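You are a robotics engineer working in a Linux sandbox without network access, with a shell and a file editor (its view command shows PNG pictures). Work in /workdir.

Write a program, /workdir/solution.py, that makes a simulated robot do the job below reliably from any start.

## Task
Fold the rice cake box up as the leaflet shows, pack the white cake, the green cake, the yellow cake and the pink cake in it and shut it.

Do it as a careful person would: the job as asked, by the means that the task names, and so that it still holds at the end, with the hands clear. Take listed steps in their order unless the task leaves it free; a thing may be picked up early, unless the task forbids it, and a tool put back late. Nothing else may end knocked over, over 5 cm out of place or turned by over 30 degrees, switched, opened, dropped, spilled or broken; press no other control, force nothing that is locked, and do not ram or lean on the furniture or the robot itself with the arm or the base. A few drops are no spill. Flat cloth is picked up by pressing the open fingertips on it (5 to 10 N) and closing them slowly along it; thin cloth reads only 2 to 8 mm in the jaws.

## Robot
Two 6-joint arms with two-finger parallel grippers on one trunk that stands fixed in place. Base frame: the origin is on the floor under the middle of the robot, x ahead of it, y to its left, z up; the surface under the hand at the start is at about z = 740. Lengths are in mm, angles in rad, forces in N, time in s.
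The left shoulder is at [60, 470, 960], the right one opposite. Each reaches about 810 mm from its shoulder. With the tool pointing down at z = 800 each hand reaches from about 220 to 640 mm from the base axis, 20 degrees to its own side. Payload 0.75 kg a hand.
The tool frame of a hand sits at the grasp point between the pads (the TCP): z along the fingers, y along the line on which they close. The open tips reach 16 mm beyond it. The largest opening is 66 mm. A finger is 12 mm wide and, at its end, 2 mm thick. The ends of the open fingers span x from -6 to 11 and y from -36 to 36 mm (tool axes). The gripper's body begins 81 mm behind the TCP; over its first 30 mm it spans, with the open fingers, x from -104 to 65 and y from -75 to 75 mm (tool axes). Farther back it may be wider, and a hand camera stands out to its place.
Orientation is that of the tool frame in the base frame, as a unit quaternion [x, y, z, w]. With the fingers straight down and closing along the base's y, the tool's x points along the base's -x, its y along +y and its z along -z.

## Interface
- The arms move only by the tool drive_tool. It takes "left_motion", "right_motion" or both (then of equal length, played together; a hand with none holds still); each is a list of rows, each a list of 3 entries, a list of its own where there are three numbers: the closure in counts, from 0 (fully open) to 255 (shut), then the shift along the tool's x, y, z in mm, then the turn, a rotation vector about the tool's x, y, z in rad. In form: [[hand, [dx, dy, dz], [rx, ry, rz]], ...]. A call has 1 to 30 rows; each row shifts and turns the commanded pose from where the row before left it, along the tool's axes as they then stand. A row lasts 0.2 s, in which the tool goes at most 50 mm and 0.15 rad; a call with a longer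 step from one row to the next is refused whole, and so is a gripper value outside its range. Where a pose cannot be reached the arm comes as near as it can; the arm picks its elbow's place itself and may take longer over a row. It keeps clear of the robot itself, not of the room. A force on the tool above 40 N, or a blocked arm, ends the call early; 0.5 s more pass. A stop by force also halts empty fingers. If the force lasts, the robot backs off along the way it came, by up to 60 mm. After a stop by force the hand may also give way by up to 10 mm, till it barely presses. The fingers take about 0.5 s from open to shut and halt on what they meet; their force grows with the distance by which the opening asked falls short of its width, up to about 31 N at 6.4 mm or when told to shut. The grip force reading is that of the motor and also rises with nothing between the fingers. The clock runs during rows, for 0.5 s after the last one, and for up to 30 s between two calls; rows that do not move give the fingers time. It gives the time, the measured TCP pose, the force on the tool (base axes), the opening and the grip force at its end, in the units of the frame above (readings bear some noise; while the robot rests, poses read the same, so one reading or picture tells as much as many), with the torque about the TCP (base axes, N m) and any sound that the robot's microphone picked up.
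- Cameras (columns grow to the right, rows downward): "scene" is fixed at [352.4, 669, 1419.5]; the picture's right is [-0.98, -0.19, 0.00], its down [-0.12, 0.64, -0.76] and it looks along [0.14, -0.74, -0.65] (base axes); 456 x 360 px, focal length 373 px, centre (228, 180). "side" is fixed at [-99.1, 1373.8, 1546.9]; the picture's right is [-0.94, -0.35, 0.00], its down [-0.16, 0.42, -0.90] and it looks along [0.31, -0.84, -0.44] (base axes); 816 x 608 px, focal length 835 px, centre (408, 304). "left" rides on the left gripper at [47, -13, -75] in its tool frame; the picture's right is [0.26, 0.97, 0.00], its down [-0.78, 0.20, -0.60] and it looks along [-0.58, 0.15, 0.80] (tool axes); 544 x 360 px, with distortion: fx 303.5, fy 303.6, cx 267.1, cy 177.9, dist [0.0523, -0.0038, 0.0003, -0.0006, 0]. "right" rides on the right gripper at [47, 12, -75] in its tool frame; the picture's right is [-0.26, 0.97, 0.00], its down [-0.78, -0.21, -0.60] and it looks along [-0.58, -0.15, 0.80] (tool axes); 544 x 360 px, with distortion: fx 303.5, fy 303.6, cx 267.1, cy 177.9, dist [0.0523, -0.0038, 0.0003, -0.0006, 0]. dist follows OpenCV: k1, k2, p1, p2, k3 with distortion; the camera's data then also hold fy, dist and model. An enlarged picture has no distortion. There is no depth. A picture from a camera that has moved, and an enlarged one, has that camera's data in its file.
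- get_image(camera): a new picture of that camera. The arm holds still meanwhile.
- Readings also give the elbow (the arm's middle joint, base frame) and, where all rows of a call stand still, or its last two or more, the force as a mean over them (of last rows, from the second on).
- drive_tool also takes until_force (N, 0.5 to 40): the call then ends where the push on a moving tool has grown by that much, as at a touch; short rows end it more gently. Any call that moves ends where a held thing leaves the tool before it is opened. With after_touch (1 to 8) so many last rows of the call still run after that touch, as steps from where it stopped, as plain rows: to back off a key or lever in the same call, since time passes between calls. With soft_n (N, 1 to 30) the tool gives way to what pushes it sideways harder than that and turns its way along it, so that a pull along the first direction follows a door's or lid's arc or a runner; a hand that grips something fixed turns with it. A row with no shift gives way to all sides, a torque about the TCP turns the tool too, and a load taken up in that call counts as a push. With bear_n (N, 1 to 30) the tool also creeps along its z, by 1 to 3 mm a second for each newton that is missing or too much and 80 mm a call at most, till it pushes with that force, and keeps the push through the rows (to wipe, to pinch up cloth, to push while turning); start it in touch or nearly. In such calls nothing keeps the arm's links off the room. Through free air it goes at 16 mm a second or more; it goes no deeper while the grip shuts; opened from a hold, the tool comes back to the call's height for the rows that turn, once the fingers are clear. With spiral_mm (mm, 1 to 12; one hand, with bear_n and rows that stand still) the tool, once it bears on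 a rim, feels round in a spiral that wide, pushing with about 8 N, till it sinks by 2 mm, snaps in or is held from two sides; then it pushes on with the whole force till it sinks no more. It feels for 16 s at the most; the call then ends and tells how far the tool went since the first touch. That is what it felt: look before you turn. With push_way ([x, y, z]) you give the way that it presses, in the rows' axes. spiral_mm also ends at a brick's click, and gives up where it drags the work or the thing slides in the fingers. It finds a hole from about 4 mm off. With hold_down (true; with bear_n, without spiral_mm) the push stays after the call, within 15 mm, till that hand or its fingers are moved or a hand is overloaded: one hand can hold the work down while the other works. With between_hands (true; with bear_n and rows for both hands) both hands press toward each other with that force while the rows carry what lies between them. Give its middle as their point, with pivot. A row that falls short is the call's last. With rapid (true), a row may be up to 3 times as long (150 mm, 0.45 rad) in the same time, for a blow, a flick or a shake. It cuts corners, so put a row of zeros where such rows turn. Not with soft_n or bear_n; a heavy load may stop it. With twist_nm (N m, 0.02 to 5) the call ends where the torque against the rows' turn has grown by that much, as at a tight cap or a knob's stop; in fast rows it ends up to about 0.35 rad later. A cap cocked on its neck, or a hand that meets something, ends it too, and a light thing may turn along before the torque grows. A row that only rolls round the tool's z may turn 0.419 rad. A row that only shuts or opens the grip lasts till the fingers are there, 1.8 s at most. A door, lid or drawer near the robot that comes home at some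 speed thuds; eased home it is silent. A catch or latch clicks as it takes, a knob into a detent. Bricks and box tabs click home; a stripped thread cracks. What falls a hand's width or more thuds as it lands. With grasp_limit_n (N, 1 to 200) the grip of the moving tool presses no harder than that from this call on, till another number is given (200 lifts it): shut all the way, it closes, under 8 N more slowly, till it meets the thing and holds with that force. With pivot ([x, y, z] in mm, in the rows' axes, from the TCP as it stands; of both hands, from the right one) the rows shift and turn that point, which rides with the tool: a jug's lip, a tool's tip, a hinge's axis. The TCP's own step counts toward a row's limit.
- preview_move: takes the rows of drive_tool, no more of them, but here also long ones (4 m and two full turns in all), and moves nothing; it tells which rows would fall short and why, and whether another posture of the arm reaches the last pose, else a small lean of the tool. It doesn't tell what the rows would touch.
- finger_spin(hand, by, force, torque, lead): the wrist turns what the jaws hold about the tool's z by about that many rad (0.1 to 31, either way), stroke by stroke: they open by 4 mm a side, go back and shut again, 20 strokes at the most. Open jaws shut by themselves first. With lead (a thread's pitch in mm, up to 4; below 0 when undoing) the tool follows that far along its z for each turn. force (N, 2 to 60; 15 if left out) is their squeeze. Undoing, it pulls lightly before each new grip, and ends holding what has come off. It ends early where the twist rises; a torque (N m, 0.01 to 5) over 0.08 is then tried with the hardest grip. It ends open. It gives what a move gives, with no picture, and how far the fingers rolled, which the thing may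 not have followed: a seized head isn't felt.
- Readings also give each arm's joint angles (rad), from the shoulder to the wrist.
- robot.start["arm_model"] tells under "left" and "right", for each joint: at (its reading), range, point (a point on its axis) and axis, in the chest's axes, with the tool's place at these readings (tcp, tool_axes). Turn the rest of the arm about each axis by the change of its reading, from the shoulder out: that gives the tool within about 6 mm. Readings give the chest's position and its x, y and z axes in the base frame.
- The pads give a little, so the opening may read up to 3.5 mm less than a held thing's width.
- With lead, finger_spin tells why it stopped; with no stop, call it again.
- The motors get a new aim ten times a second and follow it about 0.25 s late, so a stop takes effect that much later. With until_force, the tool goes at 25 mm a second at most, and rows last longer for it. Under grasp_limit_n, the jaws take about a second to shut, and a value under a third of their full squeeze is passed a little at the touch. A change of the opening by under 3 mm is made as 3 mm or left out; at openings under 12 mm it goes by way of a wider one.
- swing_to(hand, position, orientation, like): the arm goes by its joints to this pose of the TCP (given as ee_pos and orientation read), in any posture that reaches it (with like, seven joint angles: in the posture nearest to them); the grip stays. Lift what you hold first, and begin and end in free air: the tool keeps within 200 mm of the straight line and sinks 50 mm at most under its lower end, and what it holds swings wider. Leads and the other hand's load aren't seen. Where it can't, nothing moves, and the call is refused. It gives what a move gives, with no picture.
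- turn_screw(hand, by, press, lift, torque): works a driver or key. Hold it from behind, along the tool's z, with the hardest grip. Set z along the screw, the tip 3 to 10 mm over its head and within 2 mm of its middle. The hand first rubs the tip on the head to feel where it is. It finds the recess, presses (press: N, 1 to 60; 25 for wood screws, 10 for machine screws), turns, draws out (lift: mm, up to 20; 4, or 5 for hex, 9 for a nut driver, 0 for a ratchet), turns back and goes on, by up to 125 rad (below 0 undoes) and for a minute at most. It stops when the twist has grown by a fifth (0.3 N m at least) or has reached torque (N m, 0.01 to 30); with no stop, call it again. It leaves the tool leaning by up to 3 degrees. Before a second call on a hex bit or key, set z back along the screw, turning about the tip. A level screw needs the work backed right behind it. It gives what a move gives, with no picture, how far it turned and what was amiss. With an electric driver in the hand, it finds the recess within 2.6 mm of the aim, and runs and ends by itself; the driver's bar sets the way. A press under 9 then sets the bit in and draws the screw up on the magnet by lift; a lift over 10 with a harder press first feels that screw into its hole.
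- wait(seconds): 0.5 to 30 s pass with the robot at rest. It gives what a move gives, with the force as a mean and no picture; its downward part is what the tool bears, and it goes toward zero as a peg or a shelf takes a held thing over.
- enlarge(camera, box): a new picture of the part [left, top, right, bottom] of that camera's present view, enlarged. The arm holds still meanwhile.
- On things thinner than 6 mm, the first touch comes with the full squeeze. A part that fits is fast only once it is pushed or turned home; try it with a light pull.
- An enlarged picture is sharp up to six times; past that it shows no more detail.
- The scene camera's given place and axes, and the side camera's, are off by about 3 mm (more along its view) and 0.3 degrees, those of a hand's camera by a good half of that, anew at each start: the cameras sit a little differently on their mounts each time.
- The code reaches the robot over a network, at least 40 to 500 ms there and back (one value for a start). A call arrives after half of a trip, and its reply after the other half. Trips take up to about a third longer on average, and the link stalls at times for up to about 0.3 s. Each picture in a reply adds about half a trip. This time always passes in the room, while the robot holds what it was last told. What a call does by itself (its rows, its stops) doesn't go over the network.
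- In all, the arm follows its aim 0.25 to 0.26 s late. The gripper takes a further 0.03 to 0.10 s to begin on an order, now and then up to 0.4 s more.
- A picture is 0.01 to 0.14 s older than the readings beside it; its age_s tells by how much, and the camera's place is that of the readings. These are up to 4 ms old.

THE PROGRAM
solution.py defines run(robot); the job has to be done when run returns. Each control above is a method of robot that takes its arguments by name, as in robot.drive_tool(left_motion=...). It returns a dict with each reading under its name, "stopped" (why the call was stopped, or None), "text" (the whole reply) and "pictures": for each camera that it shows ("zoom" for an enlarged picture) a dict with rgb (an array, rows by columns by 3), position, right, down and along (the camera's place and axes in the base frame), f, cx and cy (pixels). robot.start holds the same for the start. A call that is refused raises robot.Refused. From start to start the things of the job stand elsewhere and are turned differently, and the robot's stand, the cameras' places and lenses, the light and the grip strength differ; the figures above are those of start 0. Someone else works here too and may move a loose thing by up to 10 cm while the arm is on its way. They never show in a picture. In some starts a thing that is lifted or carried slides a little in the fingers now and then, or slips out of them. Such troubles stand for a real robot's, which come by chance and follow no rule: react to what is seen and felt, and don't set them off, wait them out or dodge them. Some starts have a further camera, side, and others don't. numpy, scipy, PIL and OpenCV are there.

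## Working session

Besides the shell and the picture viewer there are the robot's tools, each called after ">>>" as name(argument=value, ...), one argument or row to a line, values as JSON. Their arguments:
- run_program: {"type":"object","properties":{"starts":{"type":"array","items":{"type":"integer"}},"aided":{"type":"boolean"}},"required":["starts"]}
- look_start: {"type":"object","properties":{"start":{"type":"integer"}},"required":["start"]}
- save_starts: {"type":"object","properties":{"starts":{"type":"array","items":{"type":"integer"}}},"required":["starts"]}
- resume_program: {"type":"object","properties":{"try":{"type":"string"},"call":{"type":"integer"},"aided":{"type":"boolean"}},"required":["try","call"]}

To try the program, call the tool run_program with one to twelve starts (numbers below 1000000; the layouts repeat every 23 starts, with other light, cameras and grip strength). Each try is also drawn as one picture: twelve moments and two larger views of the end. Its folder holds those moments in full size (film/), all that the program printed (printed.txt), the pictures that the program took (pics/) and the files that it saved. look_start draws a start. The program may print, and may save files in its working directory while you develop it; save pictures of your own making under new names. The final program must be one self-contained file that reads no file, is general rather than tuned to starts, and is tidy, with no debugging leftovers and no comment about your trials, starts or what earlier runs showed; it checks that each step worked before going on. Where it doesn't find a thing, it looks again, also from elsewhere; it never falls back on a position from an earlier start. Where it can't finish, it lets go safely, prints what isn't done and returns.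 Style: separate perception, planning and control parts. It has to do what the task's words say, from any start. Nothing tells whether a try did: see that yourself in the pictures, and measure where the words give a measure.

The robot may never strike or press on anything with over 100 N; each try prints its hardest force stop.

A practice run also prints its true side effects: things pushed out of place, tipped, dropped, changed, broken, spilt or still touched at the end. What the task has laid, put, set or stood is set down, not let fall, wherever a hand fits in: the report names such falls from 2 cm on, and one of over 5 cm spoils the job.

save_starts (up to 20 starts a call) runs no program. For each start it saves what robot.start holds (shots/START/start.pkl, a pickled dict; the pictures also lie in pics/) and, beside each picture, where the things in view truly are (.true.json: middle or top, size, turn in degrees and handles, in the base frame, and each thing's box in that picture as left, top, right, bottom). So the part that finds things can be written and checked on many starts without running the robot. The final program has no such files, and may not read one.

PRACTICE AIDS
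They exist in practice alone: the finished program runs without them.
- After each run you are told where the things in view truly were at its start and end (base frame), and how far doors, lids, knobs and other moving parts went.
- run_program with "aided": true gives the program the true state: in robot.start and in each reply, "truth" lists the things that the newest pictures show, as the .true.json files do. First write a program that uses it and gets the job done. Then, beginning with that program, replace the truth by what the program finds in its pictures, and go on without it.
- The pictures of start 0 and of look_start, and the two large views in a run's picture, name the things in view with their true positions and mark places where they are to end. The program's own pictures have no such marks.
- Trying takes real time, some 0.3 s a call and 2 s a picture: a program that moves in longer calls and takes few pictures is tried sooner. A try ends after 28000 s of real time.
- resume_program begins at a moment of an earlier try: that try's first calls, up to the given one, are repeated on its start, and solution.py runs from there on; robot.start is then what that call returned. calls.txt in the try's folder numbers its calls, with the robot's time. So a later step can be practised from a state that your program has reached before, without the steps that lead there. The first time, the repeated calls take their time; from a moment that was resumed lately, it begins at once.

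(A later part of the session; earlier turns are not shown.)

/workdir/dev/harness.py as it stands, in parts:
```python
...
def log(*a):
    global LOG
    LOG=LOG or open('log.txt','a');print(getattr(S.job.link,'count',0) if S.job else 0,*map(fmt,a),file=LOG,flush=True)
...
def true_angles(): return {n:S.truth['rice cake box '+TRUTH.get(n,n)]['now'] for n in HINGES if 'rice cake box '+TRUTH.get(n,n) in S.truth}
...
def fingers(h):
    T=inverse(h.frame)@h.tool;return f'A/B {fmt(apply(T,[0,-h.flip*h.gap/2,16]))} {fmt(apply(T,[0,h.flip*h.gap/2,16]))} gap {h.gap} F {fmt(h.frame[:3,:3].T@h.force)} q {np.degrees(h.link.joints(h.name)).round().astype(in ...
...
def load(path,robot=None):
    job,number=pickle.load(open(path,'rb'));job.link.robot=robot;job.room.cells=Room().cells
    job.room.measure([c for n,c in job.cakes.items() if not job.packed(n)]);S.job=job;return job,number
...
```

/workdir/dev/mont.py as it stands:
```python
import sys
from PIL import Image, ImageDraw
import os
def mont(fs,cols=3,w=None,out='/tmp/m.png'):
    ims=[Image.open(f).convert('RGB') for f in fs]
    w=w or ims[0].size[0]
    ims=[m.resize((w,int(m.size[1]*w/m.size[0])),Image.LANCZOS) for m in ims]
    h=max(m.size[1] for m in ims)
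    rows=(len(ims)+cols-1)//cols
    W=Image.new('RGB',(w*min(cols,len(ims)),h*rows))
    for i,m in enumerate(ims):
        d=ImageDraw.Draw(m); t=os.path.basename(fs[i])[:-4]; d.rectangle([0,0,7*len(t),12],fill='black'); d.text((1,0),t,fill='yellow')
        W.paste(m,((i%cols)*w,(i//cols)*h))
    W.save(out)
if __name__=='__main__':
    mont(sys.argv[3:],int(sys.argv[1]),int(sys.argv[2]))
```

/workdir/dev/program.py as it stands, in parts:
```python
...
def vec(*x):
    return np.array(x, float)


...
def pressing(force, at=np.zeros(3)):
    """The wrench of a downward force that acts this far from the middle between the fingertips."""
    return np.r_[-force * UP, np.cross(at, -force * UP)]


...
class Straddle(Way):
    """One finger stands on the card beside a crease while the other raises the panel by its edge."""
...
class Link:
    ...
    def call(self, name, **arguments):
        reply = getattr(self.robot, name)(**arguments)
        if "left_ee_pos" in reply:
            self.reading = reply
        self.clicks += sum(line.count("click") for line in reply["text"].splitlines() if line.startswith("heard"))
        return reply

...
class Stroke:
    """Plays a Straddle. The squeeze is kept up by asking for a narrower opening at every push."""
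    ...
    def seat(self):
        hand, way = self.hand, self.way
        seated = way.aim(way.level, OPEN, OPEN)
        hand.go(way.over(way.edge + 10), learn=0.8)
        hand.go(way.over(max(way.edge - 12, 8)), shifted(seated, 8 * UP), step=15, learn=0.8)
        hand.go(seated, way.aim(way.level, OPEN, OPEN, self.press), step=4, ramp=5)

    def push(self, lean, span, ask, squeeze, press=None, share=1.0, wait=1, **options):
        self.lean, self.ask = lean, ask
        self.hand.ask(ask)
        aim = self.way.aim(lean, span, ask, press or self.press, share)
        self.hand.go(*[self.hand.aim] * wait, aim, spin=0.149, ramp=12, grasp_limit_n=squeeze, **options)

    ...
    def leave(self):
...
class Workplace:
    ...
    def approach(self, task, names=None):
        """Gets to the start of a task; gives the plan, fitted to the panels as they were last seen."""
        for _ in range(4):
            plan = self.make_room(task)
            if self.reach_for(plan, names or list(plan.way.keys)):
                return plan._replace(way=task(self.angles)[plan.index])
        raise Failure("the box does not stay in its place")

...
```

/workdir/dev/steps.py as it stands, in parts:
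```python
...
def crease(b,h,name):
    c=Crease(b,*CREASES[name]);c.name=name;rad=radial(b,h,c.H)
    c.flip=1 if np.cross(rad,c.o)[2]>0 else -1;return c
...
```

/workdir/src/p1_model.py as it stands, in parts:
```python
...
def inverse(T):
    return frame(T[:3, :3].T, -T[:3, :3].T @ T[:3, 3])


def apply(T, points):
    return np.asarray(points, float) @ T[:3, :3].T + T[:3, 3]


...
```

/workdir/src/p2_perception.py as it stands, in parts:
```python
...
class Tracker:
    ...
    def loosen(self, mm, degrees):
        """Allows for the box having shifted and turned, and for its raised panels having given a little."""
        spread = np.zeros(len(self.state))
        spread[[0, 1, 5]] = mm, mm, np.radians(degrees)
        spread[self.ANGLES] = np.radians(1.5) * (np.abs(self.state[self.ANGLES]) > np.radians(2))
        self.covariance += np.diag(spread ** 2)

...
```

View /tmp/m.png

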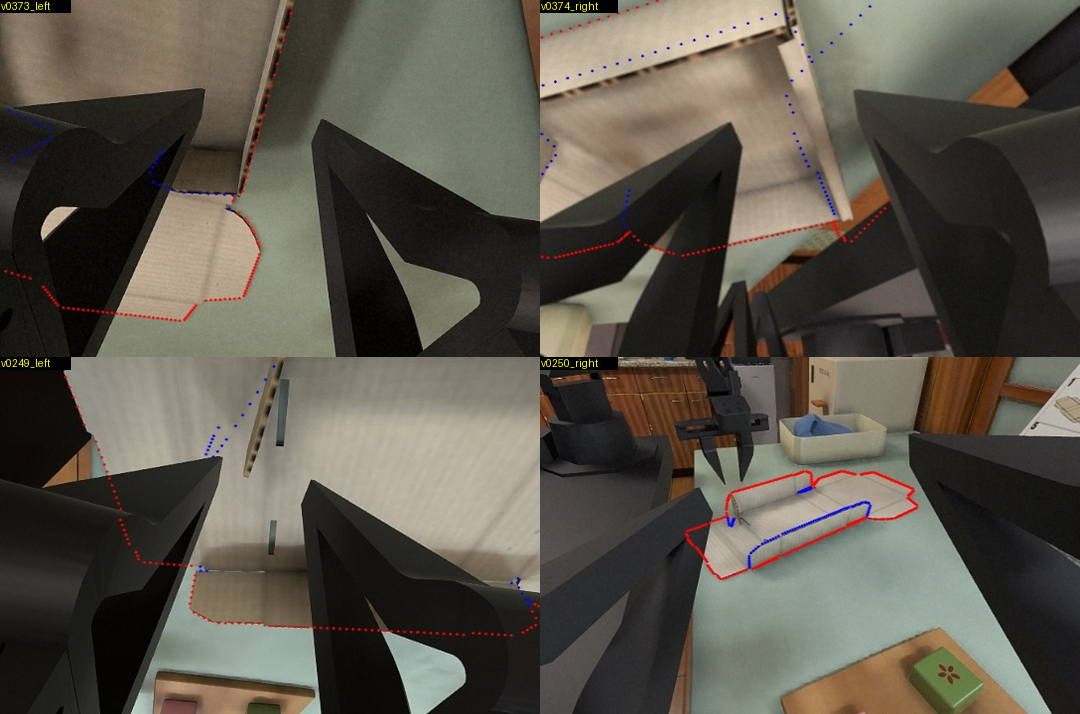

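```bash
cd /workdir; cat dev/dryrun.py | head -70; ls runs/054_start7/pics | head -12; python - <<'E'
import json,glob
for s in (0,7):
  for f in sorted(glob.glob(f'/workdir/runs/054_start{s}/pics/*left.json'))[:7]:
    d=json.load(open(f)); print(f[-22:],{k:d[k] for k in d if k in('position','along','right')})
E
```

```text
"""kinematic stand-in for the robot: checks the program's logic and the planner"""
from harness import *
from t_perc import truth
import program as P
class Fake:
    class Refused(Exception): pass
    def __init__(s,st):
        s.start=st;s.r={k:v for k,v in st.items() if k!='pictures'};s.rows=0
        s.arms={h:Arm(st['arm_model'][h],np.array(st['chest position'])) for h in HANDS}
        s.T={h:s.arms[h].forward(np.array(st[h+'_joint angles'])[JOINTS]) for h in HANDS}
    def set(s,h,T,bend=None):
        q0=np.array(s.r[h+'_joint angles'])[JOINTS];q=wrap(s.arms[h].solve(T[:3,3],T[:3,:3],bend or np.sign(q0[4]))[0]);s.T[h]=T
        if bend is None and np.abs(q-q0).max()>.45: log('!! jump',h,np.degrees(q0),np.degrees(q))
        s.r[h+'_joint angles']=np.insert(q,2,0);s.r[h+'_ee_pos']=T[:3,3];s.r[h+'_orientation']=Rotation.from_matrix(T[:3,:3]).as_quat()
    def drive_tool(s,**k):
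        for h in HANDS:
            for g,d,r in k.get(h+'_motion',[]):
                s.set(h,s.T[h]@nudge(np.r_[d,r]));s.r[h+'_finger_gap']=49. if k.get('grasp_limit_n')==3 else 66*(1-g/255);s.r[h+'_grip_force']=7.
        n=max(len(k.get(h+'_motion',[])) for h in HANDS);s.r['time_s']+=.2*n+.8;s.r['stopped']=None;s.r['text']='';return dict(s.r)
    def swing_to(s,hand,position,orientation,like):
        s.set(hand,frame(Rotation.from_quat(orientation).as_matrix(),position),np.sign(like[5]));return dict(s.r)
def mock(job,T):
    def track(pictures,guesses=({},)):
        for n,(a,sp) in guesses[0].items(): job.tracker.assume_angle(n,a,1)
        return True
    job.eyes.track=track;job.eyes.picture=lambda *a,**k:None
    def find(name,pictures,centre,reach,floor_at):
        if job.inside(*centre[:2]): return Cake(*centre[:2],0,743,1)
        t=T[name+' cake'];return Cake(*t['centre'][:2],t['yaw'],752,1)
    job.eyes.find_cake=find
if __name__=='__main__':
    P.Stroke.fold=lambda s,t:t
    os.makedirs('/workdir/t/dry',exist_ok=True);os.chdir('/workdir/t/dry');open('log.txt','w')
    for a in sys.argv[1:]:
        if a.isdigit():
            n=int(a);st=pickle.load(open(f'/workdir/shots/{n}/start.pkl','rb'));T=truth(n);robot=Fake(st);job=S.job=Job(robot)
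            pics=list(job.eyes.fixed.values());job.eyes.search(pics,vec(400,100),270,np.arange(-40,90,5))
            for h in HANDS:
                p=Picture(h,st['pictures'][h],job.link.joints(h));job.eyes.track([p]);pics.append(p)
            mock(job,T);job.cakes={c:job.eyes.find_cake(c,0,(0,0),0,0) for c in CAKES}
            job.room.carve(job.eyes.views(pics),job.tracker.frames,list(job.cakes.values()));room_picture(job);job.park(*HANDS)
            log('tour',[len(job.planner.tour(h,job.eyes.mounts[h],job.hands[h].servo.q,40)) for h in HANDS])
        else:
            job,_=load(glob.glob(f'/workdir/runs/{a}/stage01*')[0]);r=job.link.reading;robot=Fake.__new__(Fake);robot.r=dict(r);robot.arms=job.tracker.arms
            robot.T={h:job.hands[h].servo.command for h in HANDS};job.link.robot=robot
            for h in job.hands.values(): h.sag*=0
            mock(job,{c+' cake':dict(centre=k[:2],yaw=k.yaw) for c,k in job.cakes.items()})
        steps=job.steps();log('#####',a,place_of(job.tracker.box))
        for number,(what,step,_) in list(enumerate(steps))[1:]:
            job.agenda=[task for _,_,task in steps[number:] if task];log('=',what)
            try: step()
            except Failure as e: log('FAIL',e);break
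        log('t',robot.r['time_s'])
000_left.json
000_left.png
000_right.json
000_right.png
000_scene.json
000_scene.png
000_side.json
000_side.png
005_left.json
005_left.png
006_zoom.json
006_zoom.png
rt0/pics/000_left.json {'position': [299.5, 57.1, 1070.6], 'right': [-0.251, 0.9678, 0.0204], 'along': [0.5676, 0.1642, -0.8068]}
rt0/pics/005_left.json {'position': [288.6, 430.5, 1070.3], 'right': [-0.979, -0.2042, 0.004], 'along': [0.1484, -0.7249, -0.6726]}
rt0/pics/011_left.json {'position': [132.0, 371.1, 1002.4], 'right': [-0.0723, 0.9777, -0.197], 'along': [-0.1618, -0.2065, -0.965]}
rt0/pics/014_left.json {'position': [131.8, 371.2, 1002.4], 'right': [-0.072, 0.9778, -0.1969], 'along': [-0.1621, -0.2063, -0.965]}
rt0/pics/019_left.json {'position': [134.0, 368.2, 1002.9], 'right': [-0.1537, 0.9791, -0.1334], 'along': [-0.1665, -0.1587, -0.9732]}
rt0/pics/024_left.json {'position': [126.0, 366.3, 1013.4], 'right': [-0.2229, 0.9747, -0.0146], 'along': [-0.2375, -0.0688, -0.9689]}
rt0/pics/071_left.json {'position': [138.1, 273.1, 1089.6], 'right': [-0.8957, -0.4153, 0.159], 'along': [-0.0241, -0.3117, -0.9498]}
rt7/pics/000_left.json {'position': [338.3, 148.8, 1046.3], 'right': [-0.2513, 0.9677, 0.0194], 'along': [0.5641, 0.1628, -0.8095]}
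rt7/pics/005_left.json {'position': [286.8, 428.3, 1071.1], 'right': [-0.9509, -0.3097, 0.0018], 'along': [0.1989, -0.6154, -0.7628]}
rt7/pics/011_left.json {'position': [134.1, 363.2, 991.9], 'right': [-0.1642, 0.9667, -0.1964], 'along': [0.002, -0.1988, -0.98]}
rt7/pics/014_left.json {'position': [134.1, 363.2, 992.0], 'right': [-0.1632, 0.9668, -0.1966], 'along': [0.0021, -0.199, -0.98]}
rt7/pics/019_left.json {'position': [171.2, 353.9, 996.9], 'right': [-0.8415, 0.427, 0.331], 'along': [-0.3189, 0.102, -0.9423]}
rt7/pics/023_left.json {'position': [446.3, 495.7, 887.8], 'right': [-0.7165, 0.4565, 0.5274], 'along': [-0.6938, -0.3876, -0.607]}
rt7/pics/066_left.json {'position': [218.7, 488.4, 968.0], 'right': [-0.6695, 0.5758, 0.4694], 'along': [-0.333, 0.3321, -0.8825]}
```

```bash
cd /workdir; ls dev; grep -n "def " dev/steps.py; sed -n '/def pry/,/^def [a-z_]*(.*):$/p' dev/steps.py | head -70; grep -h "pry\b" runs/04*/printed.txt runs/04*/log.txt runs/05[0-3]*/log.txt runs/05[0-3]*/printed.txt 2>/dev/null | cut -c1-170 | head -40
```

```text
__pycache__
base.py
boxm.py
build.sh
cal1.py
cal2.py
core.py
dry.py
dryrun.py
fric.py
harness.py
kin.py
l.sh
last.sh
mont.py
old_sol050.py
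program.py
steps.py
t_perc.py
t_perc2.py
top.py
3:def closure(gap): return int(round(np.clip(255*(1-gap/66),0,255)))
4:def wrench(f,at=np.zeros(3)): return np.r_[f,np.cross(at,f)]
5:def calibrate(b,h,L):
13:    def __init__(s,b,hinge,out,r,flip=1):
15:    def e(s,t): t=np.radians(t);return np.cos(t)*s.o+np.sin(t)*UP
16:    def R(s,lean): return frame(-s.e(90+lean),s.flip*s.e(lean))@rot([0,1,0],s.pitch)
17:def pry(b,h,c,d=12,N=16,S=8,top=40,turn=.07):
26:def fingers(b,h,tag=''):
30:def retruth(b,cam='side',**k):
35:def overfold(b,h,c,t0,top,depth=14,start=48,back=90):
52:def radial(b,h,p): return unit((p-b.kin[h].pt[1])*A(1,1,0))
53:def leaning(b,h,p,tilt,flip=1):
56:def hold_base(b,h,u,v,tilt=30,N=14,grip=0):
61:def let_go(b,h,up=70):
63:def truth_ang(b): return truth_state(b.truth['things'] if isinstance(b.truth,dict) else b.truth)[3]
64:def carry(b,x,y,deg,h='left',wall='sideL',u=0):
75:def pry2(b,h,c,N=18,S=13,top=32,turn=.05):
88:def sweep(b,h,c,t0,top,lean=10,push=3):
90:    def tip(t,depth=12):
106:def clamp_angle(r,d,l): return 94.5+l+np.degrees(np.arcsin(np.clip((d*cosd(l+4.5)-1.5*sind(l+4.5)-1.2)/r,-1,1)))
107:def clamp_gap(r,d,l):
109:def path_cost(b,h,poses):
117:def choose_pitch(b,h,c,poses):
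121:def fold(b,h,c,t0,target=160,lmax=45,dmax=42):
149:def ear(b,name,top=158,h='left',rho=45,back=95):
168:    def __init__(s,b,u=10,h='left',upright=90):
173:    def at(s,B,lift=0): T=B@s.G;return (T[:3,3]+lift*UP,T[:3,:3])
174:    def pitched(s,deg): return s.at(s.b.est.box()@about(A(0,0,0,0,np.radians(deg),0),A(81.5,0,0)))
175:    def move(s,*goal):
179:    def release(s):
181:def front_pose(b,u,z,lam,g,p,v,finger):
184:def front1(b,G,p=15,v=-42,h='right'):
191:def front2(b,p=15,v=-42,h='right'):
199:def regrasp(b,h='left'):
201:def ev(t): return A(-cosd(t),sind(t))
202:def front1(b,G,p=17,v=-42,h='right',see=True):
208:    def at(t):
216:def front2(b,p=21,v=-45,h='right',du=3):
220:    def on(t,lam,F,r=39,slack=2):
232:def crease(b,h,name):
235:def over(b,h,name,dd,l0=0,height=62):
239:def pry3(b,h,name,N=19,S=8,top=40,turn=.149):
251:def squeeze(b,h,name,target=165,lmax=45,N=13,S=9):
263:def pry4(b,h,name,N=24,S=18,top=36,rows=2,l0=-3.1,k0=.4,wait=1):
275:def pry5(b,h,name,N=24,top=36,rows=5,l0=-3.1,k0=.4,over0=5,over1=11):
289:def seat(b,h,name,d,N=20,l0=-3.1,k0=.4):
295:def lift_off(b,h,c):
298:def rest_of(t): return max(0,.62*(t-17))
299:def bend(b,h,name,target,L=35):
335:    def __init__(s,b,h,name):
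342:    def gap(s): return s.b.r[s.h+'_finger_gap']
343:    def pose(s,l,g,ask,n=None):
345:    def stroke(s,t0,S=9,L=36,rows=6):
353:    def back(s,n=8):
356:    def again(s): s.back();s.b.drive(fstep=6,**{s.h:[s.pose(s.l0,66,66)]})
357:    def leave(s):
360:    def span(s,t): return s.d+s.r*cosd(t)
361:    def push(s,l,g,ask,S,n=None,wait=1,**k):
364:    def pry(s,S,steps,flat):
374:    def fold(s,t0,target,L=38):
386:    def leave(s):
391:def stand(b,h,name,want,target,v0=0):
401:def pack(b,name,centre,yaw,pitch=22,S=3):
403:    def R(deg): f=A(cosd(deg),sind(deg),0);return frame(f*sind(pitch)-UP*cosd(pitch),np.cross(UP,f))
411:def lid_frame(b,back,lid):
413:def raise_lid(b,h='left',top=92,down=62):
418:    def at(a): T=lid_frame(b,a*.85,a*.15)@G;return (T[:3,3],T[:3,:3])
423:    def __init__(s,b,v=10,h='left'):
428:    def tipped(s,deg):
431:    def tip_back(s,top=97,N=4):
436:def lid_point(back,lid,r,out=1.5):
438:def flap_point(lid,f,d):
440:def shut(b,p=50,gamma=25,pr=30):
def pry(b,h,c,d=12,N=16,S=8,top=40,turn=.07):
    a=c.H-d*c.o+1.5*UP;l0=-1.5;mid=a+33*c.e(l0)
    travel(b,lift=20,**{h:(mid+30*UP,c.R(l0),0)})
    b.drive(learn=.8,**{h:[(mid+8*UP,)]});b.drive(learn=.8,**{h:[(mid+6*UP,)]});b.show(h,'over')
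    gap=lambda l:c.r*np.sqrt(1-((1.5+d*np.sin(np.radians(l))+1.5)/c.r)**2)+d*np.cos(np.radians(l))
    pose=lambda l,g:(a+gap(l)/2*c.e(l),c.R(l),g,wrench(-N*UP,-gap(l)/2*c.e(l)))
    b.drive(step=4,fstep=4,**{h:[(mid,),(mid,None,None,wrench(-N*UP,-33*c.o))]});b.show(h,'pressed')
    b.arm[h].grip=255;b.drive(hold=5,grasp_limit_n=S,**{h:[pose(l0,255)]});b.show(h,'shut')
    b.drive(turn=turn,**{h:[pose(l,255) for l in np.linspace(l0,top,11)[1:]]});b.show(h,'pried')
def fingers(b,h,tag=''):
def pry2(b,h,c,N=18,S=13,top=32,turn=.05):
    d=min(14,62-c.r);a=c.H-d*c.o+1.5*UP;l0=-2;mid=a+33*c.e(l0)
    travel(b,lift=20,**{h:(mid+35*UP,c.R(l0),0)})
    b.drive(learn=.8,**{h:[(mid+8*UP,)]});b.drive(learn=.8,**{h:[(mid+6*UP,)]})
    gap=lambda l:c.r*np.sqrt(1-((3+d*np.sin(np.radians(l)))/c.r)**2)+d*np.cos(np.radians(l))
    pose=lambda l,g,n=N,k=1:(a+gap(l)/2*c.e(l),c.R(l),g,wrench(-n*UP,-k*gap(l)/2*c.e(l)))
    b.drive(step=4,fstep=4,**{h:[(mid,),(mid,None,None,wrench(-10*UP,-10*c.o))]})
    b.arm[h].grip=255;b.drive(hold=4,grasp_limit_n=4,**{h:[pose(l0,255,10,.3)]});fingers(b,h,'touch')
    b.drive(fstep=4,**{h:[pose(l0,255,N,.8)]})
    b.drive(hold=2,grasp_limit_n=S,**{h:[pose(l0,255,N,.8)]});fingers(b,h,'shut')
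    b.drive(turn=turn,**{h:[pose(l,255) for l in np.linspace(l0,top,11)[1:]]});fingers(b,h,'pried');held=b.r[h+'_finger_gap']>c.r-6
    b.arm[h].grip=0;p,R=b.tip(h),b.true(h)[:3,:3]
    b.drive(fstep=8,**{h:[(p,R,0,0),(p+8*UP+4*c.o,),(p+40*UP+10*c.o,c.R(10))]});return held
def sweep(b,h,c,t0,top,lean=10,push=3):
def pry3(b,h,name,N=19,S=8,top=40,turn=.149):
    r=CREASES[name][2];d=(66-r)*.58;l0=-3.1;c=over(b,h,name,d,l0);a=c.H-d*c.o+1.5*UP;mid=a+33*c.e(l0)
    b.drive(learn=.8,**{h:[(mid+12*UP,c.R(l0))]});b.drive(learn=.8,**{h:[(mid+8*UP,)]})
    gap=lambda l:c.r*np.sqrt(1-((3+d*sind(l))/c.r)**2)+d*cosd(l)
    pose=lambda l,g,n=N,k=1:(a+gap(l)/2*c.e(l),c.R(l),g,wrench(-n*UP,-k*gap(l)/2*c.e(l)))
    b.drive(step=4,fstep=5,**{h:[(mid,),(mid,None,None,wrench(-N*UP,-13*c.o))]});fingers(b,h,'pressed')
    b.arm[h].grip=255;b.drive(hold=5,grasp_limit_n=S,**{h:[pose(l0,255,N,.45)]});fingers(b,h,f'shut ({gap(l0):.0f})')
    if b.r[h+'_finger_gap']>r:
        n=int(np.ceil(np.radians(top-l0)/turn))
        b.drive(turn=.149,fstep=9,**{h:[pose(l,255,np.interp(l,(10,top),(N,9))) for l in np.linspace(l0,top,n+1)[1:]]});fingers(b,h,f'pried (gap {gap(top):.0f})')
    p,R=b.tip(h),b.true(h)[:3,:3];g=b.arm[h].grip=closure(b.r[h+'_finger_gap']+3)
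    b.drive(fstep=8,turn=.149,**{h:[(p+3*UP,R,g,0),(p+25*UP,),(p+60*UP+10*c.o,c.R(10),0)]})
def squeeze(b,h,name,target=165,lmax=45,N=13,S=9):
def pry4(b,h,name,N=24,S=18,top=36,rows=2,l0=-3.1,k0=.4,wait=1):
    r=CREASES[name][2];d=min(66-r-6,18);c=over(b,h,name,d,l0);a=c.H-d*c.o+1.5*UP;mid=a+33*c.e(l0)
    b.drive(learn=.8,**{h:[(mid+12*UP,c.R(l0))]});b.drive(learn=.8,**{h:[(mid+8*UP,)]})
    gap=lambda l:c.r*np.sqrt(1-((3+d*sind(l))/c.r)**2)+d*cosd(l)
    pose=lambda l,g,n=N,k=1:(a+gap(l)/2*c.e(l),c.R(l),g,wrench(-n*UP,-k*gap(l)/2*c.e(l)))
    b.drive(step=4,fstep=5,**{h:[(mid,),(mid,None,None,wrench(-N*UP,-13*c.o))]})
    b.arm[h].grip=255;b.drive(hold=2,grasp_limit_n=8,**{h:[pose(l0,255,N,k0)]});g0=b.r[h+'_finger_gap']
    if g0>r:
        b.drive(turn=.45,step=100,fstep=30,grasp_limit_n=S,rapid=rows<5,**{h:[pose(l0,255,N,k0)]*wait+[pose(l,255,np.interp(l,(15,top),(N,12))) for l in np.linspace(l0,top,rows+1)[1:]]})
    log(f'{name} N={N} S={S} rows={rows} gap0 {g0} ({gap(l0):.0f}) end',b.r[h+'_finger_gap'],f'({gap(top):.0f})',b.r[h+'_grip_force'])
    p,R=b.tip(h),b.true(h)[:3,:3];g=b.arm[h].grip=closure(b.r[h+'_finger_gap']+3)
    b.drive(fstep=8,turn=.149,**{h:[(p+3*UP,R,g,0),(p+25*UP,),(p+60*UP+10*c.o,c.R(10),0)]})
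def pry5(b,h,name,N=24,top=36,rows=5,l0=-3.1,k0=.4,over0=5,over1=11):
    r=CREASES[name][2];d=min(66-r-6,18);c=over(b,h,name,d,l0);a=c.H-d*c.o+1.5*UP;mid=a+33*c.e(l0)
    b.drive(learn=.8,**{h:[(mid+12*UP,c.R(l0))]});b.drive(learn=.8,**{h:[(mid+8*UP,)]})
    gap=lambda l:c.r*np.sqrt(1-((3+d*sind(l))/c.r)**2)+d*cosd(l)
    pose=lambda l,g,n=N,k=1:(a+gap(l)/2*c.e(l),c.R(l),g,wrench(-n*UP,-k*gap(l)/2*c.e(l)))
    b.drive(step=4,fstep=5,**{h:[(mid,),(mid,None,None,wrench(-N*UP,-13*c.o))]})
    b.arm[h].grip=255;b.drive(hold=2,grasp_limit_n=8,**{h:[pose(l0,255,N,k0)]});g0=b.r[h+'_finger_gap']
    if g0>r:
        G=lambda l:closure(g0+gap(l)-gap(l0)-np.interp(l,(l0,top),(over0,over1)));b.arm[h].grip=G(l0)
        b.drive(turn=.45,step=100,fstep=30,grasp_limit_n=200,rapid=rows<5,**{h:[pose(l0,G(l0),N,k0)]+[pose(l,G(l),np.interp(l,(15,top),(N,16))) for l in np.linspace(l0,top,rows+1)[1:]]})
        log(f'{name} N={N} rows={rows} gap0 {g0} ({gap(l0):.0f}) end',b.r[h+'_finger_gap'],f'(asked {66*(1-G(top)/255):.0f})',b.r[h+'_grip_force']);fingers(b,h)
        b.look('side',at=tf(inv(b.est.box()),c.H),half=70,fit=False)
    p,R=b.tip(h),b.true(h)[:3,:3];g=b.arm[h].grip=closure(b.r[h+'_finger_gap']+3)
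    b.drive(fstep=8,turn=.149,**{h:[(p+3*UP,R,g,0),(p+25*UP,),(p+60*UP+10*c.o,c.R(10),0)]})
def seat(b,h,name,d,N=20,l0=-3.1,k0=.4):
    def pry(s,S,steps,flat):
        """from flat; true when the edge stayed on the finger"""
        b,h=s.b,s.h;s.trace=[];ask=s.span(0)-5
        for l in ((-4,-3,-2.2,-1.5) if flat else (-3.1,-2,-1)):
            ask-=3.3;s.push(l,s.span(0)+1,ask,S,wait=0,hold=4 if not s.trace else 2,keep=flat)
            if s.gap()<s.span(0)+1.5: break
```

```bash
cd /workdir; ls runs/054_start0/stage*; cat solution.py; cat > dev/exp.py <<'E'
from harness import *
import harness
def start(robot,stage):
    job,_=load(glob.glob('/workdir/runs/'+stage)[0],robot);return job
def zoom(job,hand,sign,tag,half=45):
    """enlarged view of a fingertip; sign is the tool y side"""
    h=job.hands[hand];T=inverse(job.eyes.mounts[hand]);p=apply(T,[0,sign*29,14]);c=vec(267+303.5*p[0]/p[2],178+303.5*p[1]/p[2])
    r=job.link.call('enlarge',camera=hand,box=[int(c[0]-half*1.5),int(c[1]-half),int(c[0]+half*1.5),int(c[1]+half)])
    im=r['pictures']['zoom']['rgb'][...,::-1];cv2.imwrite(f'z{job.link.count:03d}_{tag}.png',np.clip((im/255.)**.6*255,0,255).astype('u1'))
    t=true_angles();return t
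def creep(robot):
    job=start(robot,'054_start0/stage02*');name='right side'
    plan=job.approach(partial(Straddle.ways,name));way=plan.way;hand=job.hands['left'];s=Stroke(hand,way);s.seat()
    sign=hand.flip
    zoom(job,'left',sign,'seat')
    span=way.span;s.ask=span-5
    s.push(-4,span+1,s.ask-3.3,11,wait=0,hold=4,steady=True);t=zoom(job,'left',sign,'m4');log(fingers(hand),hand.squeeze,t[name])
    for l in(-1,2,5,5,8,11,14):
        s.push(l,hand.gap-.3,s.ask-3.3,11,wait=0);t=zoom(job,'left',sign,f'l{l}');log(l,fingers(hand),hand.squeeze,t[name])
        if hand.gap<52: break
    s.leave()
E
cat > solution.py <<'E'
import sys;sys.path.insert(0,'/workdir/dev')
import exp
def run(robot): exp.creep(robot)
E
```

```text
runs/054_start0/stage01_c51_t119.3.pkl
runs/054_start0/stage02_c171_t274.4.pkl
import sys; sys.path.insert(0,'/workdir/dev')
import harness
def run(robot):
    harness.run(robot)
```

>>> resume_program(
  try="054_start0",
  call=171,
  aided=true,
)

```text
start 0: the program ran to its end; ended at 302 s after 22 calls; force stops 0; side effects: none; picture: runs/055_start0/film.png
truly, at the start (base frame, mm): rice cake box middle [314.0, 114.0, 741.0], turned -113.0 degrees; white cake middle [425.0, -285.0, 767.0], turned 56.0 degrees; rice cake box inside top [315.0, 113.0, 743.0], turned -113.0 degrees; green cake middle [476.0, -204.0, 767.0], turned 64.0 degrees; yellow cake middle [344.0, -234.0, 767.0], turned 52.0 degrees; pink cake middle [395.0, -153.0, 767.0], turned 60.0 degrees; rice cake box back wall middle [412.0, 72.0, 741.0], turned to -0.0 degrees (shut 90.0, open 0.0); rice cake box right side middle [270.0, 12.0, 741.0], turned to 0.0 degrees (shut 90.0, open 0.0); rice cake box right back ear middle [367.0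, -30.0, 741.0], turned to 0.0 degrees (shut 90.0, open 0.0); cake board middle [410.0, -219.0, 746.0], turned 58.0 degrees; rice cake box left side middle [357.0, 216.0, 741.0], turned to 0.0 degrees (shut 90.0, open 0.0); rice cake box front wall middle [216.0, 156.0, 741.0], turned to -0.0 degrees (shut 90.0, open 0.0); rice cake box left back ear middle [455.0, 174.0, 741.0], turned to 0.0 degrees (shut 90.0, open 0.0); rice cake box lid middle [504.0, 32.0, 741.0], turned to 0.0 degrees (shut 90.0, open 0.0); rice cake box right front ear middle [171.0, 54.0, 741.0], turned to -0.0 degrees (shut 90.0, open 0.0); rice cake box right lid wing middle [468.0, -62.0, 741.0], turned to 0.0 degrees (shut 90.0, open 0.0)
truly, at the end (base frame, mm): rice cake box middle [329.0, 91.0, 741.0], turned -109.0 degrees; white cake middle [425.0, -287.0, 767.0], turned 56.0 degrees; rice cake box inside top [330.0, 90.0, 743.0], turned -109.0 degrees; green cake middle [476.0, -206.0, 767.0], turned 64.0 degrees; yellow cake middle [344.0, -236.0, 767.0], turned 52.0 degrees; pink cake middle [395.0, -155.0, 767.0], turned 60.0 degrees; rice cake box right side middle [293.0, -15.0, 742.0], turned to 0.1 degrees (shut 90.0, open 0.0); rice cake box right back ear middle [393.0, -48.0, 742.0], turned to 0.2 degrees (shut 90.0, open 0.0); rice cake box right front ear middle [191.0, 20.0, 742.0], turned to 0.3 degrees (shut 90.0, open 0.0); rice cake box back wall middle [429.0, 57.0, 742.0], turned to 0.1 degrees (shut 90.0, open 0.0); rice cake box front wall middle [228.0, 125.0, 742.0], turned to 0.2 degrees (shut 90.0, open 0.0); rice cake box wall top middle [202.0, 134.0, 742.0], turned to -0.1 degrees (shut 90.0, open 0.0); rice cake box left side middle [357.0, 175.0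, 766.0], turned to 85.0 degrees (shut 90.0, open 0.0); rice cake box inner wall middle [176.0, 143.0, 742.0], turned to -0.0 degrees (shut 90.0, open 0.0); rice cake box right lid wing middle [496.0, -72.0, 742.0], turned to 0.1 degrees (shut 90.0, open 0.0); rice cake box left back ear middle [458.0, 144.0, 766.0], turned to -7.6 degrees (shut 90.0, open 0.0)
truly, parts that move: rice cake box back wall turns from 90 (shut) to 0 (open) degrees: -0 at the start, -0 to 0.1 on the way, 0.1 at the end; rice cake box right side turns from 90 (shut) to 0 (open) degrees: 0 at the start, 0 to 13.3 on the way, 0.1 at the end; rice cake box right back ear turns from 90 (shut) to 0 (open) degrees: 0 at the start, -0.1 to 0.4 on the way, 0.2 at the end; rice cake box left side turns from 90 (shut) to 0 (open) degrees: 0 at the start, 0 to 147.6 on the way, 85 at the end; rice cake box front wall turns from 90 (shut) to 0 (open) degrees: -0 at the start, -0 to 0.5 on the way, 0.2 at the end; rice cake box left back ear turns from 90 (shut) to 0 (open) degrees: 0 at the start, -25.9 to 0.2 on the way, -7.6 at the end; rice cake box lid turns from 90 (shut) to 0 (open) degrees: 0 at the start, -0.1 to 0 on the way, -0 at the end; rice cake box right front ear turns from 90 (shut) to 0 (open) degrees: -0 at the start, -0 to 0.4 on the way, 0.3 at the end
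```

```bash
cd /workdir; cut -c1-200 runs/055_start0/log.txt; python dev/mont.py 3 400 runs/055_start0/z*.png
```

```text
171 reach Straddle m=22 l-1+1
174 look lr 220/290 [326 82 -18.5] err[-1.0 -5.0 -0.0] sL=86(85) feL=-8 beL=-8(-8)
177 seated 0 d=11 A/B [-1.8 -76 1.1] [-1.6 -140 -1.7] gap 64.4 F [2.9 -1.5 22.5] q [66, 54, 61, -5, 68, 46]
180 A/B [-1.8 -75 1.1] [-1.3 -135 -1.7] gap 59.4 F [-1.0 3.4 23.6] q [65, 54, 61, -5, 69, 46] 9.3 0.3
182 -1 A/B [-1.7 -75 1.5] [-1.3 -134 1.7] gap 59.1 F [6.6 -7.6 13.4] q [65, 52, 65, -3, 65, 44] 9.0 3.8
184 2 A/B [-2.9 -76 0.5] [-2.6 -135 3.7] gap 59.1 F [6.9 -5.9 13.3] q [64, 51, 68, 0, 61, 42] 9.2 7.5
186 5 A/B [-2.1 -75 1.2] [-1.6 -133 7.0] gap 58.7 F [6.5 -6.8 13.8] q [63, 49, 72, 2, 58, 40] 9.2 10.5
188 5 A/B [-2.7 -75 1.2] [-2.4 -134 7.2] gap 58.7 F [3.1 -3.4 15.6] q [63, 49, 72, 2, 58, 40] 8.9 10.8
190 8 A/B [-2.3 -75 0.7] [-2.1 -133 8.8] gap 58.7 F [5.0 -7.6 13.8] q [62, 48, 74, 4, 55, 38] 8.9 13.3
192 11 A/B [-2.1 -76 0.6] [-2.4 -107 5.9] gap 32.3 F [0.4 2.4 17.6] q [61, 46, 78, 7, 52, 34] 0.2 0.1
```

View /tmp/m.png

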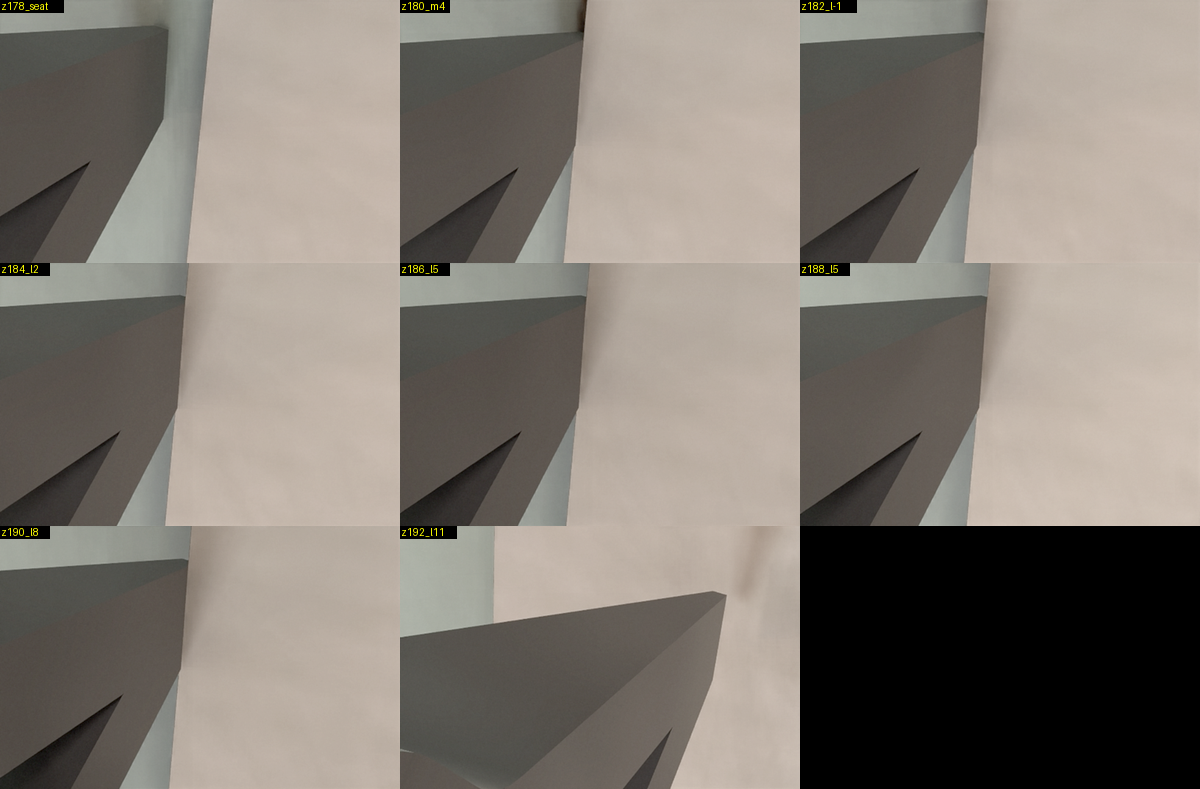

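```bash
cd /workdir; cat >> dev/exp.py <<'E'
def trial(job,name,S0,S1,leans,press=23,l0=-4,tag=''):
    plan=job.approach(partial(Straddle.ways,name));way=plan.way;hand=job.hands[next(iter(way.keys))];s=Stroke(hand,way);s.press=press;s.seat()
    span=way.span;s.ask=span-5
    s.push(l0,span+1,s.ask-3.3,S0,wait=0,hold=4,steady=True)
    for i,l in enumerate(leans):
        g=hand.gap;s.push(l,g-.2,s.ask-3.3,S1[i] if np.ndim(S1) else S1,wait=0)
        if hand.gap<g-4: break
    log('TRIAL',tag,name,S0,S1,' '.join(s.trace));s.leave();job.tracker.loosen(5,2);job.see([{name:(a,7)} for a in(0,10,20)])
def squeezes(robot):
    job=start(robot,'054_start0/stage02*');name='right side'
    for S in(5,7,25,18,14):
        trial(job,name,S,S,(0,2,4,6,8,10,12))
    trial(job,name,8,(10,12,14,16,18,18,18,18,18),(0,3,6,9,12,15,18,22,26))
E
sed -i 's/exp.creep/exp.squeezes/' solution.py
```

```text
(no output)
```

>>> resume_program(
  try="054_start0",
  call=171,
  aided=false,
)

```text
start 0: the program ran to its end; ended at 366 s after 77 calls; force stops 0; side effects: none; picture: runs/056_start0/film.png
truly, at the start (base frame, mm): rice cake box middle [314.0, 114.0, 741.0], turned -113.0 degrees; white cake middle [425.0, -285.0, 767.0], turned 56.0 degrees; rice cake box inside top [315.0, 113.0, 743.0], turned -113.0 degrees; green cake middle [476.0, -204.0, 767.0], turned 64.0 degrees; yellow cake middle [344.0, -234.0, 767.0], turned 52.0 degrees; pink cake middle [395.0, -153.0, 767.0], turned 60.0 degrees; rice cake box back wall middle [412.0, 72.0, 741.0], turned to -0.0 degrees (shut 90.0, open 0.0); rice cake box right side middle [270.0, 12.0, 741.0], turned to 0.0 degrees (shut 90.0, open 0.0); rice cake box right back ear middle [367.0,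 -30.0, 741.0], turned to 0.0 degrees (shut 90.0, open 0.0); cake board middle [410.0, -219.0, 746.0], turned 58.0 degrees; rice cake box left side middle [357.0, 216.0, 741.0], turned to 0.0 degrees (shut 90.0, open 0.0); rice cake box front wall middle [216.0, 156.0, 741.0], turned to -0.0 degrees (shut 90.0, open 0.0); rice cake box left back ear middle [455.0, 174.0, 741.0], turned to 0.0 degrees (shut 90.0, open 0.0); rice cake box lid middle [504.0, 32.0, 741.0], turned to 0.0 degrees (shut 90.0, open 0.0); rice cake box right front ear middle [171.0, 54.0, 741.0], turned to -0.0 degrees (shut 90.0, open 0.0); rice cake box right lid wing middle [468.0, -62.0, 741.0], turned to 0.0 degrees (shut 90.0, open 0.0)
truly, at the end (base frame, mm): rice cake box middle [334.0, 107.0, 741.0], turned -112.0 degrees; white cake middle [425.0, -287.0, 767.0], turned 56.0 degrees; rice cake box inside top [336.0, 106.0, 743.0], turned -112.0 degrees; green cake middle [476.0, -206.0, 767.0], turned 64.0 degrees; yellow cake middle [344.0, -236.0, 767.0], turned 52.0 degrees; pink cake middle [395.0, -155.0, 767.0], turned 60.0 degrees; rice cake box right side middle [293.0, 3.0, 742.0], turned to 0.1 degrees (shut 90.0, open 0.0); rice cake box right back ear middle [391.0, -36.0, 742.0], turned to 0.3 degrees (shut 90.0, open 0.0); rice cake box right front ear middle [193.0, 43.0, 742.0], turned to 0.4 degrees (shut 90.0, open 0.0); rice cake box back wall middle [433.0, 67.0, 741.0], turned to 0.0 degrees (shut 90.0, open 0.0); rice cake box front wall middle [235.0, 146.0, 742.0], turned to 0.2 degrees (shut 90.0, open 0.0); rice cake box wall top middle [209.0, 156.0, 742.0], turned to -0.1 degrees (shut 90.0, open 0.0); rice cake box left side middle [367.0, 189.0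, 766.0], turned to 84.4 degrees (shut 90.0, open 0.0); rice cake box inner wall middle [184.0, 167.0, 742.0], turned to -0.1 degrees (shut 90.0, open 0.0); rice cake box right lid wing middle [492.0, -65.0, 742.0], turned to 0.2 degrees (shut 90.0, open 0.0); rice cake box left back ear middle [466.0, 153.0, 765.0], turned to -7.6 degrees (shut 90.0, open 0.0)
truly, parts that move: rice cake box back wall turns from 90 (shut) to 0 (open) degrees: -0 at the start, -0 to 0.1 on the way, 0 at the end; rice cake box right side turns from 90 (shut) to 0 (open) degrees: 0 at the start, 0 to 12.1 on the way, 0.1 at the end; rice cake box right back ear turns from 90 (shut) to 0 (open) degrees: 0 at the start, -0.1 to 0.4 on the way, 0.3 at the end; rice cake box left side turns from 90 (shut) to 0 (open) degrees: 0 at the start, 0 to 85.2 on the way, 84.4 at the end; rice cake box front wall turns from 90 (shut) to 0 (open) degrees: -0 at the start, -0 to 0.6 on the way, 0.2 at the end; rice cake box left back ear turns from 90 (shut) to 0 (open) degrees: 0 at the start, -7.6 to 0 on the way, -7.6 at the end; rice cake box lid turns from 90 (shut) to 0 (open) degrees: 0 at the start, 0 to 0 on the way, 0 at the end; rice cake box right front ear turns from 90 (shut) to 0 (open) degrees: -0 at the start, -0 to 0.6 on the way, 0.4 at the end
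```

```bash
cd /workdir; grep -E "TRIAL|seated" runs/056_start0/log.txt | cut -c1-200
```

```text
177 seated 0 d=11 A/B [-2.1 -76 1.2] [-1.3 -141 -1.2] gap 64.4 F [4.7 -2.1 23.2] q [65, 54, 61, -4, 68, 46]
184 TRIAL  right side 5 5 -4:58/6/24 0:58/6/15 2:58/6/13 4:58/6/14 6:58/5/14 8:55/0/15 10:42/0/17
193 seated -0 d=11 A/B [-0.3 -77 1.3] [0.5 -141 -1.4] gap 64.4 F [-0.8 2.1 31] q [65, 55, 61, -4, 69, 45]
195 TRIAL  right side 7 7 -4:63/6/28 0:54/3/21
204 seated 0 d=11 A/B [-3.1 -76 0.7] [-2.0 -139 -2.1] gap 63.4 F [-5.7 7.6 26.8] q [65, 54, 62, -4, 68, 46]
206 TRIAL  right side 25 25 -4:58/18/26 0:52/10/18
215 seated 0 d=11 A/B [-2.7 -76 1.3] [-2.1 -141 -1.5] gap 65.0 F [-1.8 4.5 26.6] q [65, 53, 64, -4, 67, 45]
217 TRIAL  right side 18 18 -4:59/18/25 0:53/13/15
226 seated 0 d=11 A/B [-0.3 -74 1.6] [1.0 -139 -1.1] gap 64.7 F [-3.0 4.1 29.1] q [65, 53, 65, -4, 67, 44]
232 TRIAL  right side 14 14 -4:60/12/28 0:60/15/18 2:60/15/19 4:60/14/18 6:58/9/16 8:36/1/20
241 seated 0 d=11 A/B [-1.1 -74 1.5] [0.2 -138 -1.4] gap 63.7 F [-2.3 6.8 32] q [64, 52, 68, -5, 65, 43]
245 TRIAL  right side 8 (10, 12, 14, 16, 18, 18, 18, 18, 18) -4:63/5/29 0:60/8/18 3:60/12/15 6:42/1/17
```

```bash
cd /workdir; cat >> dev/exp.py <<'E'
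def raw(way,lean,span,gap,press,share):
    half=span/2*way.crease.ray(lean);return way.aim(lean,span,gap)._replace(load=pressing(press,-share*half))
def trial2(job,name,S0,S1,leans,l1=-6,press=28,share=-.6,pics=False,press2=24):
    plan=job.approach(partial(Straddle.ways,name));way=plan.way;hand=job.hands[next(iter(way.keys))];s=Stroke(hand,way);s.press=16;s.seat()
    span=way.span;s.ask=span-5
    s.push(-4,span+1,s.ask-3.3,S0,wait=0,hold=4,steady=True)
    if pics: zoom(job,hand.name,hand.flip,'closed',30)
    hand.go(raw(way,l1,hand.gap,s.ask,press,share),ramp=4,hold=2);log('dug',fingers(hand),hand.squeeze)
    if pics: zoom(job,hand.name,hand.flip,'dug',30)
    s.press=press2
    for i,l in enumerate(leans):
        g=hand.gap;s.push(l,g-.2,s.ask-3.3,S1[i] if np.ndim(S1) else S1,wait=0)
        if pics and i<1: zoom(job,hand.name,hand.flip,f'l{l}',30)
        if hand.gap<g-4: break
    log('TRIAL',name,S0,S1,l1,press,share,' '.join(s.trace));s.leave();job.tracker.loosen(5,2);job.see([{name:(a,7)} for a in(0,10,20)])
def dig(robot):
    job=start(robot,'054_start0/stage02*');name='right side'
    trial2(job,name,6,9,(1,5,8,10,12),pics=True)
    trial2(job,name,6,13,(1,5,8,10,12),l1=-8,press=30,share=-.8,pics=True)
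    trial2(job,name,6,11,(1,5,8,11,14,18,22),l1=-8,press=30,share=-.8)
E
sed -i 's/exp.squeezes/exp.dig/' solution.py
```

```text
(no output)
```

>>> resume_program(
  try="054_start0",
  call=171,
  aided=false,
)

```text
start 0: the program ran to its end; ended at 325 s after 46 calls; force stops 0; side effects: none; picture: runs/057_start0/film.png
truly, at the start (base frame, mm): rice cake box middle [314.0, 114.0, 741.0], turned -113.0 degrees; white cake middle [425.0, -285.0, 767.0], turned 56.0 degrees; rice cake box inside top [315.0, 113.0, 743.0], turned -113.0 degrees; green cake middle [476.0, -204.0, 767.0], turned 64.0 degrees; yellow cake middle [344.0, -234.0, 767.0], turned 52.0 degrees; pink cake middle [395.0, -153.0, 767.0], turned 60.0 degrees; rice cake box back wall middle [412.0, 72.0, 741.0], turned to -0.0 degrees (shut 90.0, open 0.0); rice cake box right side middle [270.0, 12.0, 741.0], turned to 0.0 degrees (shut 90.0, open 0.0); rice cake box right back ear middle [367.0, -30.0, 741.0], turned to 0.0 degrees (shut 90.0, open 0.0); cake board middle [410.0, -219.0, 746.0], turned 58.0 degrees; rice cake box left side middle [357.0, 216.0, 741.0], turned to 0.0 degrees (shut 90.0, open 0.0); rice cake box front wall middle [216.0, 156.0, 741.0], turned to -0.0 degrees (shut 90.0, open 0.0); rice cake box left back ear middle [455.0, 174.0, 741.0], turned to 0.0 degrees (shut 90.0, open 0.0); rice cake box lid middle [504.0, 32.0, 741.0], turned to 0.0 degrees (shut 90.0, open 0.0); rice cake box right front ear middle [171.0, 54.0, 741.0], turned to -0.0 degrees (shut 90.0, open 0.0); rice cake box right lid wing middle [468.0, -62.0, 741.0], turned to 0.0 degrees (shut 90.0, open 0.0)
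truly, at the end (base frame, mm): rice cake box middle [326.0, 112.0, 741.0], turned -110.0 degrees; white cake middle [425.0, -287.0, 767.0], turned 56.0 degrees; rice cake box inside top [328.0, 111.0, 743.0], turned -110.0 degrees; green cake middle [476.0, -205.0, 767.0], turned 64.0 degrees; yellow cake middle [344.0, -236.0, 767.0], turned 52.0 degrees; pink cake middle [395.0, -154.0, 767.0], turned 60.0 degrees; rice cake box right side middle [288.0, 8.0, 742.0], turned to 1.3 degrees (shut 90.0, open 0.0); rice cake box right back ear middle [387.0, -29.0, 742.0], turned to 0.3 degrees (shut 90.0, open 0.0); rice cake box right front ear middle [187.0, 45.0, 742.0], turned to 0.3 degrees (shut 90.0, open 0.0); rice cake box back wall middle [426.0, 75.0, 741.0], turned to 0.0 degrees (shut 90.0, open 0.0); rice cake box front wall middle [227.0, 149.0, 742.0], turned to 0.0 degrees (shut 90.0, open 0.0); rice cake box wall top middle [201.0, 158.0, 742.0], turned to -0.0 degrees (shut 90.0, open 0.0); rice cake box left side middle [357.0, 195.0, 766.0], turned to 84.7 degrees (shut 90.0, open 0.0); rice cake box inner wall middle [175.0, 168.0, 742.0], turned to -0.0 degrees (shut 90.0, open 0.0); rice cake box right lid wing middle [489.0, -56.0, 742.0], turned to 0.1 degrees (shut 90.0, open 0.0); rice cake box left back ear middle [457.0, 162.0, 766.0], turned to -7.6 degrees (shut 90.0, open 0.0)
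truly, parts that move: rice cake box back wall turns from 90 (shut) to 0 (open) degrees: -0 at the start, -0 to 0.1 on the way, 0 at the end; rice cake box right side turns from 90 (shut) to 0 (open) degrees: 0 at the start, 0 to 1.5 on the way, 1.3 at the end; rice cake box right back ear turns from 90 (shut) to 0 (open) degrees: 0 at the start, 0 to 0.4 on the way, 0.3 at the end; rice cake box left side turns from 90 (shut) to 0 (open) degrees: 0 at the start, 0 to 85.2 on the way, 84.7 at the end; rice cake box front wall turns from 90 (shut) to 0 (open) degrees: -0 at the start, -0 to 0.3 on the way, 0 at the end; rice cake box left back ear turns from 90 (shut) to 0 (open) degrees: 0 at the start, -7.6 to 0 on the way, -7.6 at the end; rice cake box lid turns from 90 (shut) to 0 (open) degrees: 0 at the start, 0 to 0 on the way, 0 at the end; rice cake box right front ear turns from 90 (shut) to 0 (open) degrees: -0 at the start, -0 to 0.3 on the way, 0.3 at the end
```

```bash
cd /workdir; grep -E "TRIAL|seated|dug|STOP" runs/057_start0/log.txt | cut -c1-200;python dev/mont.py 3 360 runs/057_start0/z*.png
```

```text
177 seated 0 d=11 A/B [-2.4 -76 1.0] [-2.0 -141 -1.9] gap 64.4 F [5.1 -3.5 15.8] q [66, 55, 61, -5, 68, 46]
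180 dug A/B [-2.4 -84 2.4] [-2.4 -137 -2.1] gap 53.1 F [-2.5 1.8 24.1] q [67, 56, 58, -6, 72, 47] 0.0
184 TRIAL right side 6 9 -6 28 -0.6 -4:60/4/15 1:50/0/12 5:46/0/13
193 seated 0 d=11 A/B [-0.5 -75 1.2] [0.7 -140 -1.7] gap 65.0 F [-3.3 5.2 18.5] q [65, 53, 64, -5, 67, 46]
196 dug A/B [0.2 -87 5.2] [0.7 -140 -0.8] gap 52.5 F [-4.2 5.9 28.0] q [67, 56, 58, -8, 73, 48] 0.0
199 TRIAL right side 6 13 -8 30 -0.8 -4:63/4/16 1:48/0/14
208 seated 0 d=11 A/B [-5.1 -77 0.8] [-4.4 -142 -2.1] gap 65.3 F [0.1 -0.0 17.3] q [66, 52, 67, -4, 65, 45]
210 dug A/B [-4.3 -90 4.2] [-3.9 -140 -1.4] gap 51.2 F [-2.0 1.1 25.2] q [67, 54, 62, -8, 70, 48] 1.5
214 TRIAL right side 6 11 -8 30 -0.8 -4:60/4/14 1:47/0/13 5:43/0/13 8:43/0/13 11:39/0/12
```

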